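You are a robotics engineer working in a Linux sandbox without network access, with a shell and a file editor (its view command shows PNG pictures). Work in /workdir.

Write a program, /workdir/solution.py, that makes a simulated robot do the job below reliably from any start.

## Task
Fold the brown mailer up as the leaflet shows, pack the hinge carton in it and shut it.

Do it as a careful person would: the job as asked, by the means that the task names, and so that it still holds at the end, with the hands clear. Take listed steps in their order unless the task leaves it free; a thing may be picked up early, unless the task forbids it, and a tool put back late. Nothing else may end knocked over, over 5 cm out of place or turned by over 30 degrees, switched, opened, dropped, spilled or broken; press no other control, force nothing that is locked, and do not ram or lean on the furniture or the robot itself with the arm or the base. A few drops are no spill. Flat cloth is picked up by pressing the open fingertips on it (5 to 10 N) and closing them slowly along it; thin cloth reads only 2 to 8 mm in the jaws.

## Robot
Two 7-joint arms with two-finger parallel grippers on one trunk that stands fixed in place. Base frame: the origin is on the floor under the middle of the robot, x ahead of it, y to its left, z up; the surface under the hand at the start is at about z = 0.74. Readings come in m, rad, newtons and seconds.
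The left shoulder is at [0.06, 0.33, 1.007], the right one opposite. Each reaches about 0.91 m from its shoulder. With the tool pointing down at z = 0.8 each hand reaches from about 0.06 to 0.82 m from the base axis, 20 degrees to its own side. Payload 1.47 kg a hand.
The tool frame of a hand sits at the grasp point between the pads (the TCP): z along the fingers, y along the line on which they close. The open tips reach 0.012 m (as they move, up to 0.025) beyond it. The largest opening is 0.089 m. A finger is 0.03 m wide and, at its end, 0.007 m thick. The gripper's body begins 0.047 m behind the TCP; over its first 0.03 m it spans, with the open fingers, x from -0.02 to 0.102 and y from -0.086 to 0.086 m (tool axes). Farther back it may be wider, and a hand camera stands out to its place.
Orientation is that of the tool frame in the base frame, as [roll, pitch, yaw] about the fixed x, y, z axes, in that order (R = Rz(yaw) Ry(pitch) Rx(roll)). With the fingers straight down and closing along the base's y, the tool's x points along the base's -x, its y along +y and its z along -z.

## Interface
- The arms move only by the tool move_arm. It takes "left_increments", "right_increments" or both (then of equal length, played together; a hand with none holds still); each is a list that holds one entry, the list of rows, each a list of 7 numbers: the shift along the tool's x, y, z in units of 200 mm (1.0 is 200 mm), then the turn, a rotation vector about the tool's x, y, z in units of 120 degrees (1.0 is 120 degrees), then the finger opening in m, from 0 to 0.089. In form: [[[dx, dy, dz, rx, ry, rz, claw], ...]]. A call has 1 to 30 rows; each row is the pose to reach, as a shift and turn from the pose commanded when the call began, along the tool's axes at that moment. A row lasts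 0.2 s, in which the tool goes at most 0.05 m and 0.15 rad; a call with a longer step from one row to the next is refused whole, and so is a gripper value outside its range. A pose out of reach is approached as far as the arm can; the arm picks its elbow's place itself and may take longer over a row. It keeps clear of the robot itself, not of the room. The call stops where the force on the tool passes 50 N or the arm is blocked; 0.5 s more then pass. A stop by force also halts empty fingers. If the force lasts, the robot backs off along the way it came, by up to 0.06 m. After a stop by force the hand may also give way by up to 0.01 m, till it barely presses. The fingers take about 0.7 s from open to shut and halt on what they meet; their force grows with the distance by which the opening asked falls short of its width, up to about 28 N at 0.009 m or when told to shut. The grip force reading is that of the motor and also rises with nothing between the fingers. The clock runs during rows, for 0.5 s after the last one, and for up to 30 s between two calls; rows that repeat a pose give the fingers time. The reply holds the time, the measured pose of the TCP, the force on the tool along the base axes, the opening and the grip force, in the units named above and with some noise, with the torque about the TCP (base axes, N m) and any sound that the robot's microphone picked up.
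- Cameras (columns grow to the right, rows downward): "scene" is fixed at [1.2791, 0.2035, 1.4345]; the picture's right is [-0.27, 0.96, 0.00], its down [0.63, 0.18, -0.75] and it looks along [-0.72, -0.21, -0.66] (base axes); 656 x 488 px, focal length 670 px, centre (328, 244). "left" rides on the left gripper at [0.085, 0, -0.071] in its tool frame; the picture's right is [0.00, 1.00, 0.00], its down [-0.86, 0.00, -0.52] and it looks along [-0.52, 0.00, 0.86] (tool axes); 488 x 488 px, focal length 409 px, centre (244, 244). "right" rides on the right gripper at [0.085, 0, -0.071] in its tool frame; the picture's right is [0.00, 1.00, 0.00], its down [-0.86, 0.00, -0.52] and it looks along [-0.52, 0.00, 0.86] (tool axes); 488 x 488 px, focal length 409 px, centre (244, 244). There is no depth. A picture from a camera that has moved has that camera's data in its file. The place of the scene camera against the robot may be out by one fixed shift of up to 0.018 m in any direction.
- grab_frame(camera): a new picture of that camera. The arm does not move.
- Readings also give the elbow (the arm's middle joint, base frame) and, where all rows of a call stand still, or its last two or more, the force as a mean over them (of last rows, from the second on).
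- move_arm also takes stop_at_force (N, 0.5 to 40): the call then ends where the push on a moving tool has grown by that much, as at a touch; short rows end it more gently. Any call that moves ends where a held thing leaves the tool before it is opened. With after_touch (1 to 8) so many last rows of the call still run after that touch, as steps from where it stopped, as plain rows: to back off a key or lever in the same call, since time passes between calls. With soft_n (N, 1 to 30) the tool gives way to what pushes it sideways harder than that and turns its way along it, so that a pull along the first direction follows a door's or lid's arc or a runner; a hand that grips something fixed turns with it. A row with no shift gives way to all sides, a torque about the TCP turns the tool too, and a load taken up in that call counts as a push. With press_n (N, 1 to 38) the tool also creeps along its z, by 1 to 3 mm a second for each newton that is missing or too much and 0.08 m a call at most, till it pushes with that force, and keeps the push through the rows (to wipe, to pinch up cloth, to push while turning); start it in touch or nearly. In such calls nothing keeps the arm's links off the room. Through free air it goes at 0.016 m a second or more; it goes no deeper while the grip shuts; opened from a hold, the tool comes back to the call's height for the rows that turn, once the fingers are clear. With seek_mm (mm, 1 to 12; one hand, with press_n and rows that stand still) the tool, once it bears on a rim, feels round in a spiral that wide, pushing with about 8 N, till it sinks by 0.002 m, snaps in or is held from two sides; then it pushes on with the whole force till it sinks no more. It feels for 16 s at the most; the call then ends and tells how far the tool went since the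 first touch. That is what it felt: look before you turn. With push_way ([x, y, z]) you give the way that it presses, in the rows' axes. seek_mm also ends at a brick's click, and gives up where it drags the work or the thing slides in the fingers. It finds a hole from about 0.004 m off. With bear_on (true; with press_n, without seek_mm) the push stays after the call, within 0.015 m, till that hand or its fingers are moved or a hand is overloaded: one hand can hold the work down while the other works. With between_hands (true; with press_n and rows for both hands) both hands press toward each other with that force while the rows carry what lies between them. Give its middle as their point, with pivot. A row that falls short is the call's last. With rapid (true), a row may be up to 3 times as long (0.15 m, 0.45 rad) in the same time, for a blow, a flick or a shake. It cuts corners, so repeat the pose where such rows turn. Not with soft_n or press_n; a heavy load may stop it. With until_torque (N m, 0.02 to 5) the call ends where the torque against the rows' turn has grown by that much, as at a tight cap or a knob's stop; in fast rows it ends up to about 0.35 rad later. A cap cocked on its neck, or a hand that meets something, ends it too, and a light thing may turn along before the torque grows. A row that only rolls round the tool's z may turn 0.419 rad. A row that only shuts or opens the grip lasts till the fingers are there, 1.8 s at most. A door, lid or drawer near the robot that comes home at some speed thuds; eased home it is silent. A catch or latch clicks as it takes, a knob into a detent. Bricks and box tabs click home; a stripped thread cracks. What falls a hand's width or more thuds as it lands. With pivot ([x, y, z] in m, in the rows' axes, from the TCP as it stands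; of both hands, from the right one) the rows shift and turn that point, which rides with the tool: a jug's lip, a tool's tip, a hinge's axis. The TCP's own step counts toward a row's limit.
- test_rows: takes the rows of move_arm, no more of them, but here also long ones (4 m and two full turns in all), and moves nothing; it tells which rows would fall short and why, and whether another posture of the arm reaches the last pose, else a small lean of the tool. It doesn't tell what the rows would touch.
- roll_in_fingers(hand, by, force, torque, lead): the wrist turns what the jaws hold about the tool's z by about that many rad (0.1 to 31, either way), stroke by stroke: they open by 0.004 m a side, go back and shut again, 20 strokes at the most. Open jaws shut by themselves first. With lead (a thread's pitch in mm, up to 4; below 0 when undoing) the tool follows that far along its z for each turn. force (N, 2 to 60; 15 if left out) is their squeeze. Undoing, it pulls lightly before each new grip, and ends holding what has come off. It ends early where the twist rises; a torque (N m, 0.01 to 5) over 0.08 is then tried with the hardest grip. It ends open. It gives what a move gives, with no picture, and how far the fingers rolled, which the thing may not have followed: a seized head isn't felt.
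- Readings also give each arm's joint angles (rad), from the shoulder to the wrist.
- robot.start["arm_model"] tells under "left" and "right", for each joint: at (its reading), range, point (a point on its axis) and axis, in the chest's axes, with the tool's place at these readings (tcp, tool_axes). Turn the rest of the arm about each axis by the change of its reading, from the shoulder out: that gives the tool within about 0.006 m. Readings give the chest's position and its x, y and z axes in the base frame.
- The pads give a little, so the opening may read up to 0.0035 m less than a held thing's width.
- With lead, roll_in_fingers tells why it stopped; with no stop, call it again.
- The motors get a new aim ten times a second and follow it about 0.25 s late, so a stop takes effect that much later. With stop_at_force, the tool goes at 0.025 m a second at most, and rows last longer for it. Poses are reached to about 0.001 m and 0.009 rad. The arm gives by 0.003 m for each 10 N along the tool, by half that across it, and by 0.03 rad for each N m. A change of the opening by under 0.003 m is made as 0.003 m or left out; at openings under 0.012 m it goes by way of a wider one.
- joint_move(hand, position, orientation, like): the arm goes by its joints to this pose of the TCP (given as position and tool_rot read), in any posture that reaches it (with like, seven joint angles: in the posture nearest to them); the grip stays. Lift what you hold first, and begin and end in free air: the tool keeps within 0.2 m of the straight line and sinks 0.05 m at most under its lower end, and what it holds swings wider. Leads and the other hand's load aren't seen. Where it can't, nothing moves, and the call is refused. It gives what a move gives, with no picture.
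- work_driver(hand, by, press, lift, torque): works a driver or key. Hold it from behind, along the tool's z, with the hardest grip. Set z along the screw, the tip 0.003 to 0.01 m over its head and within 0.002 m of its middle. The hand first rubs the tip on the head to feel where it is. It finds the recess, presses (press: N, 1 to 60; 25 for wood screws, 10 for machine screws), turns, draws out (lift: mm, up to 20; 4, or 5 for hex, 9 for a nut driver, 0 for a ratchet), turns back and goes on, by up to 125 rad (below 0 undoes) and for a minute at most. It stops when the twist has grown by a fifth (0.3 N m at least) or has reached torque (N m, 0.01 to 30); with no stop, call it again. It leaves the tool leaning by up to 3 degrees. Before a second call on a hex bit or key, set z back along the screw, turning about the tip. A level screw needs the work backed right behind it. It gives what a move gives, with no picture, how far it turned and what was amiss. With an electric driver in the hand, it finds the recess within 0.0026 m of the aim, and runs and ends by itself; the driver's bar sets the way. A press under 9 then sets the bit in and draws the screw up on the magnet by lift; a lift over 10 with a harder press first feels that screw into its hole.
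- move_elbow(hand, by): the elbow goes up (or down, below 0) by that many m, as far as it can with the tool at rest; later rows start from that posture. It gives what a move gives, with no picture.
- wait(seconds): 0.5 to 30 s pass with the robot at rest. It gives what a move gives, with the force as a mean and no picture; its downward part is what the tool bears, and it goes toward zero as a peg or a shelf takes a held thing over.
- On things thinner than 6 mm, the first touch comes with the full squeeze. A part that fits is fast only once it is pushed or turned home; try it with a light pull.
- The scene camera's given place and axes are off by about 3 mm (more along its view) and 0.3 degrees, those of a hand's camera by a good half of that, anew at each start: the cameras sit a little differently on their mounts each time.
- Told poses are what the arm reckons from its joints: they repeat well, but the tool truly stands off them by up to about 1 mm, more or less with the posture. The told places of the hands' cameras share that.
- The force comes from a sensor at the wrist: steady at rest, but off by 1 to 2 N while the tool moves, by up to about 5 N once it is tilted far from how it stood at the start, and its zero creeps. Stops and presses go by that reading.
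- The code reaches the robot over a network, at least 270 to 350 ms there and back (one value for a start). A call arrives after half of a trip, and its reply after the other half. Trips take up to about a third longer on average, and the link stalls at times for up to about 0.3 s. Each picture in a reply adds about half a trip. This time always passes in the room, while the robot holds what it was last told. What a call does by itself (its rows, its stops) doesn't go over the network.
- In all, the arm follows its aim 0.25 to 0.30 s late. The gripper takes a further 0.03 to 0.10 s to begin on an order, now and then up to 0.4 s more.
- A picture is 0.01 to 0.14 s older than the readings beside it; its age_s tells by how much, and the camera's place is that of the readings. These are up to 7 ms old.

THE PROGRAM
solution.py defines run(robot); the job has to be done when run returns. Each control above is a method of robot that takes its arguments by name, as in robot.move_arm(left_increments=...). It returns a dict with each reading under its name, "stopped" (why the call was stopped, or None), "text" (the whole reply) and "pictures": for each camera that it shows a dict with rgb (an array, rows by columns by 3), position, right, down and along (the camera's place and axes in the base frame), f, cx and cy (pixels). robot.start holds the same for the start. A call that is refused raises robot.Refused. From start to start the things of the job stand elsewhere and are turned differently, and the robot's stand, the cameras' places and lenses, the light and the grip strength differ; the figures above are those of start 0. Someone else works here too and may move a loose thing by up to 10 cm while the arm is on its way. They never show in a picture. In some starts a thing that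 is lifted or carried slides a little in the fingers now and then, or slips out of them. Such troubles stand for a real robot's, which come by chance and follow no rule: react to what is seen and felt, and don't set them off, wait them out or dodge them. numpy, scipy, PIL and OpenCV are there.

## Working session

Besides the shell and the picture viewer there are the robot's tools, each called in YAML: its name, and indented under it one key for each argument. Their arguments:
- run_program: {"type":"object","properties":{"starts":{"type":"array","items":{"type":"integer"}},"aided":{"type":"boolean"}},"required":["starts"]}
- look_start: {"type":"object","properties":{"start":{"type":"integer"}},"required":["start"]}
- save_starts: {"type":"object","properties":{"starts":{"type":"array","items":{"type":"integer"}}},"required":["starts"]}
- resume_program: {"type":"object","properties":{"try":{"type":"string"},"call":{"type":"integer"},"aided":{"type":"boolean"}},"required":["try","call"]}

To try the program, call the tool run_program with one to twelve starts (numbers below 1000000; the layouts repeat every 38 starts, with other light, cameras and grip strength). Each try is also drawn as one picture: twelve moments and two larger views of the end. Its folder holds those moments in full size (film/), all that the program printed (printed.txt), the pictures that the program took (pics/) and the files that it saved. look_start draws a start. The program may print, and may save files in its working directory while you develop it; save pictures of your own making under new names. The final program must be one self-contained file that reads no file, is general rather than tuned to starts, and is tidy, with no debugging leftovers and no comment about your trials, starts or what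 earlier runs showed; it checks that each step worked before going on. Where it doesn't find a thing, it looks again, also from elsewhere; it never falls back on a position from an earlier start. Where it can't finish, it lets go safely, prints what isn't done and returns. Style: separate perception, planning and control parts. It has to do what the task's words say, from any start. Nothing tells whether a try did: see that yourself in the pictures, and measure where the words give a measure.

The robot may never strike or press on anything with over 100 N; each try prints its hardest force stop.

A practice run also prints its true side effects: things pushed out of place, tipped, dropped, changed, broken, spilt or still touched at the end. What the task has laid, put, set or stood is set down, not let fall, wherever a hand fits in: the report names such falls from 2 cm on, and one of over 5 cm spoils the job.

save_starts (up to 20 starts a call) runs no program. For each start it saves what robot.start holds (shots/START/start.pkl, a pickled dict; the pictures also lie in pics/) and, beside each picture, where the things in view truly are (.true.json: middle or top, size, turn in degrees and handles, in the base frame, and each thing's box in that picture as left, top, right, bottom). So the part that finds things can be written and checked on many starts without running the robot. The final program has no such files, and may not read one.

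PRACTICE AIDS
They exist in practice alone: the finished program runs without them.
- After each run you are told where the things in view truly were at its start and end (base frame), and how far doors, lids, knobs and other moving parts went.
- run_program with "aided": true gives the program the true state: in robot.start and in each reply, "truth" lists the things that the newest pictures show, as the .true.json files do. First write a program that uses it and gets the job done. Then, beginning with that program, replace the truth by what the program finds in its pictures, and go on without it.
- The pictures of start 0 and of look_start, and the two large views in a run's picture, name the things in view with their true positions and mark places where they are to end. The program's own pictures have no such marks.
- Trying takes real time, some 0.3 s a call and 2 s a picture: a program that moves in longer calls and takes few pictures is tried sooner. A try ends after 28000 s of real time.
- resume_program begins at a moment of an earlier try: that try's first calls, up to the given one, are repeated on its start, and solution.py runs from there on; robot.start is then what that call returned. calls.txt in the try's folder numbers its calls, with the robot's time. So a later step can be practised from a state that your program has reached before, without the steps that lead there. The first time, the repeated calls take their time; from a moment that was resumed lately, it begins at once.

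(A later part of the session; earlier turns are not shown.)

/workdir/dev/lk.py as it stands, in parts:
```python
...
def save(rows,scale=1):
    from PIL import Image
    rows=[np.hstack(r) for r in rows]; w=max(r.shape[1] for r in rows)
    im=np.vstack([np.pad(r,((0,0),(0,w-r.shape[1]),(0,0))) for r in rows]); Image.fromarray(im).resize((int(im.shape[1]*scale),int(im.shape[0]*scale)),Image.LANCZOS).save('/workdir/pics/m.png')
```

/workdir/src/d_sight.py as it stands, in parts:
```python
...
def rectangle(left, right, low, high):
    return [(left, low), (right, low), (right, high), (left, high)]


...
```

View /workdir/pics/m.png

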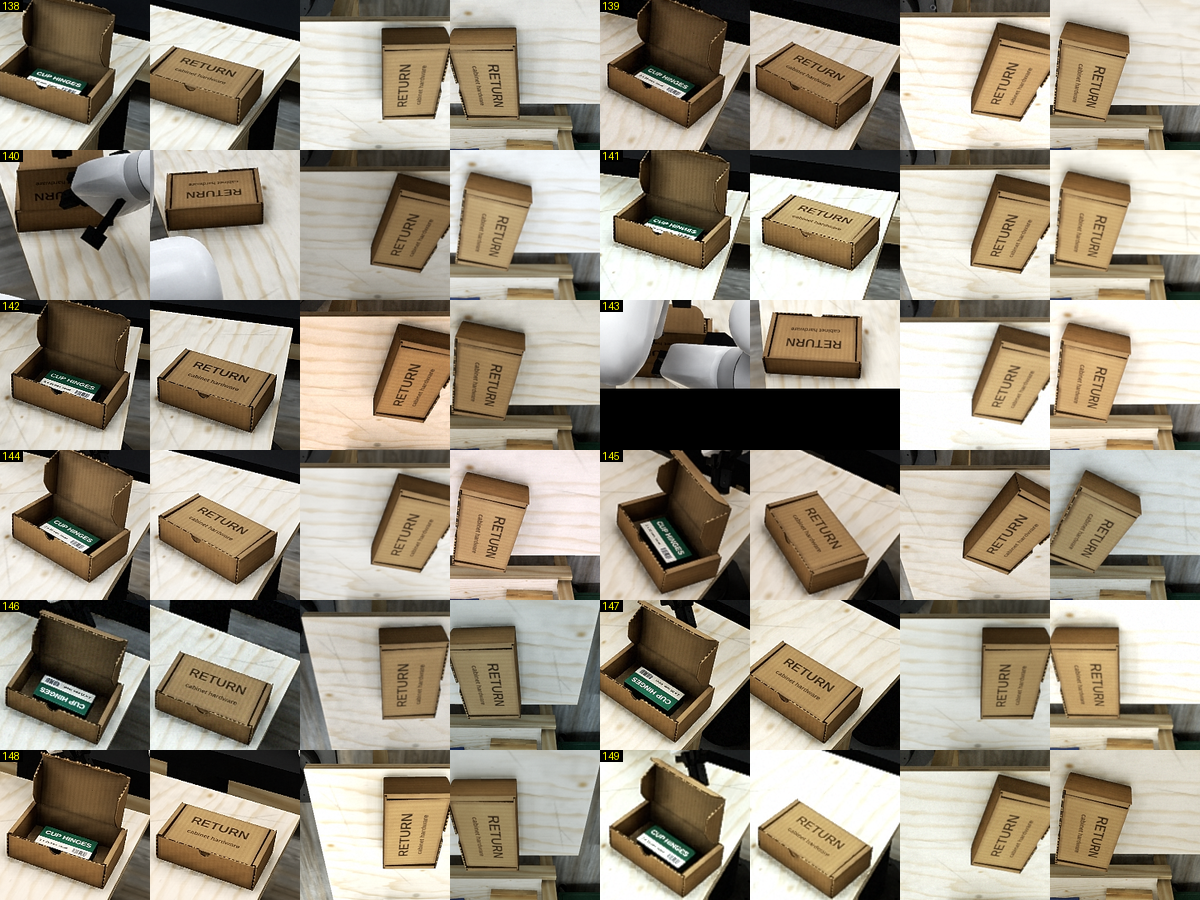

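```bash
cd /workdir && cat dev/ends.py && ls -la pics/m.png && ls -d */060* 060* 2>/dev/null | head -20
```

```text
"""for each try: the last hand view that shows green (packed) and the last views (shut), cropped around the mailer"""
import sys,glob,json,re,numpy as np
from PIL import Image, ImageDraw
runs=sorted(sum([glob.glob('/workdir/runs/%s*'%p) for p in sys.argv[1:]],[]))
S=150; W=Image.new('RGB',(S*8,S*((len(runs)+1)//2)))
def brownbox(a):
    r,g,b=np.log(a+10.).transpose(2,0,1); return r-b
def crop(f,P,half=115):
    d=json.load(open(f[:-4]+'.json')); v=P-np.array(d['position']); z=v@d['along']
    u=d['cx']+d['f']*(v@d['right'])/z; w=d['cy']+d['f']*(v@d['down'])/z; h=half/1000*d['f']/z
    return Image.open(f).convert('RGB').crop((int(u-h),int(w-h),int(u+h),int(w+h))).resize((S,S),Image.LANCZOS)
for k,r in enumerate(runs):
    sc=sorted(glob.glob(r+'/pics/*_scene.png')); n=lambda f:int(f.split('/')[-1][:3])
    d=json.load(open(r+'/pics/%03d_left.json'%(n(sc[-1])+1))); p,a=np.array(d['position']),np.array(d['along'])
    e=json.load(open(r+'/pics/%03d_right.json'%(n(sc[-1])+2))); q,b=np.array(e['position']),np.array(e['along'])
    P=(p+a*(0.76-p[2])/a[2]+q+b*(0.76-q[2])/b[2])/2
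    fs=[sc[-2],sc[-1],r+'/pics/%03d_left.png'%(n(sc[-1])+1),r+'/pics/%03d_right.png'%(n(sc[-1])+2)]
    for j,f in enumerate(fs):
        im=crop(f,P,140)
        if j==0: dr=ImageDraw.Draw(im); dr.rectangle((0,0,22,11),fill=0); dr.text((2,0),r.split('start')[-1],fill=(255,255,0))
        W.paste(im,(S*(4*(k%2)+j),S*(k//2)))
W.save('/workdir/pics/m.png')
-rw-r--r-- 1 agent agent 1713963 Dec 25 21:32 pics/m.png
runs/060_start138
runs/060_start139
runs/060_start140
runs/060_start141
runs/060_start142
runs/060_start143
runs/060_start144
runs/060_start145
runs/060_start146
runs/060_start147
runs/060_start148
runs/060_start149
```

```bash
cd /workdir && for s in 140 143; do echo == $s; ls runs/060_start$s; tail -n 12 runs/060_start$s/printed.txt; ls runs/060_start$s/pics/*.png | tail -n 16 | xargs -n1 basename | tr '\n' ' '; echo; done
python - <<'E'
import glob
from PIL import Image, ImageDraw
S=200
W=Image.new('RGB',(S*7,S*4))
for k,s in enumerate((140,143)):
    fs=sorted(glob.glob('/workdir/runs/060_start%d/pics/*.png'%s))[-14:]
    for j,f in enumerate(fs):
        im=Image.open(f).convert('RGB').resize((S,S),Image.LANCZOS)
        d=ImageDraw.Draw(im); d.rectangle((0,0,110,11),fill=0); d.text((2,0),'%d %s'%(s,f.split('/')[-1][:-4]),fill=(255,255,0))
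        W.paste(im,(S*(j%7),S*(2*k+j//7)))
W.save('/workdir/pics/m2.png')
E
```

```text
== 140
calls.txt
film
film.png
pics
printed.txt
solution.py
The mailer is folded, packed and shut.
399_right.png 405_scene.png 406_left.png 407_right.png 413_scene.png 414_left.png 415_right.png 416_scene.png 417_left.png 418_right.png 425_scene.png 426_left.png 427_right.png 438_scene.png 439_left.png 440_right.png 
== 143
calls.txt
film
film.png
pics
printed.txt
solution.py
The mailer is folded, packed and shut.
373_right.png 379_scene.png 380_left.png 381_right.png 388_scene.png 389_left.png 390_right.png 391_scene.png 392_left.png 393_right.png 400_scene.png 401_left.png 402_right.png 414_scene.png 415_left.png 416_right.png 
```

View /workdir/pics/m2.png

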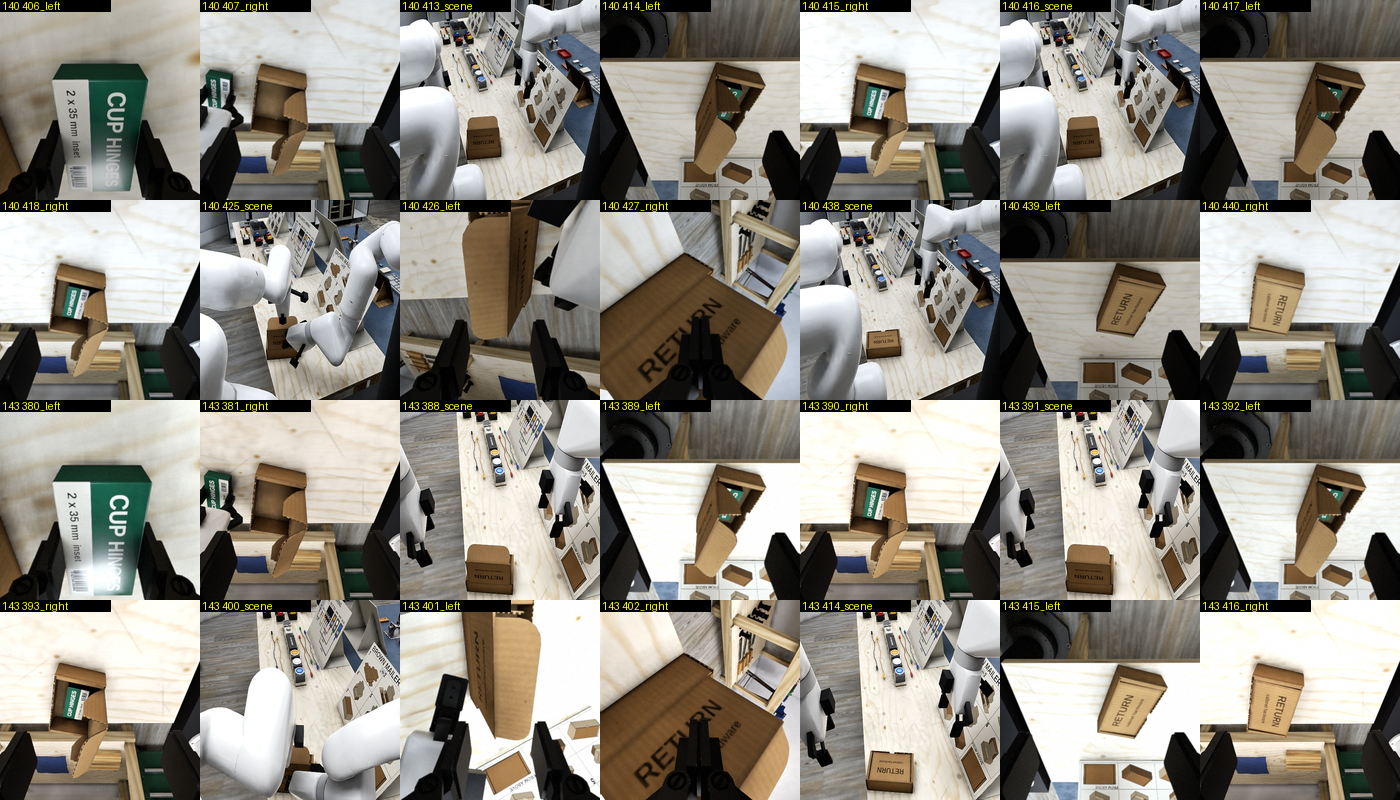

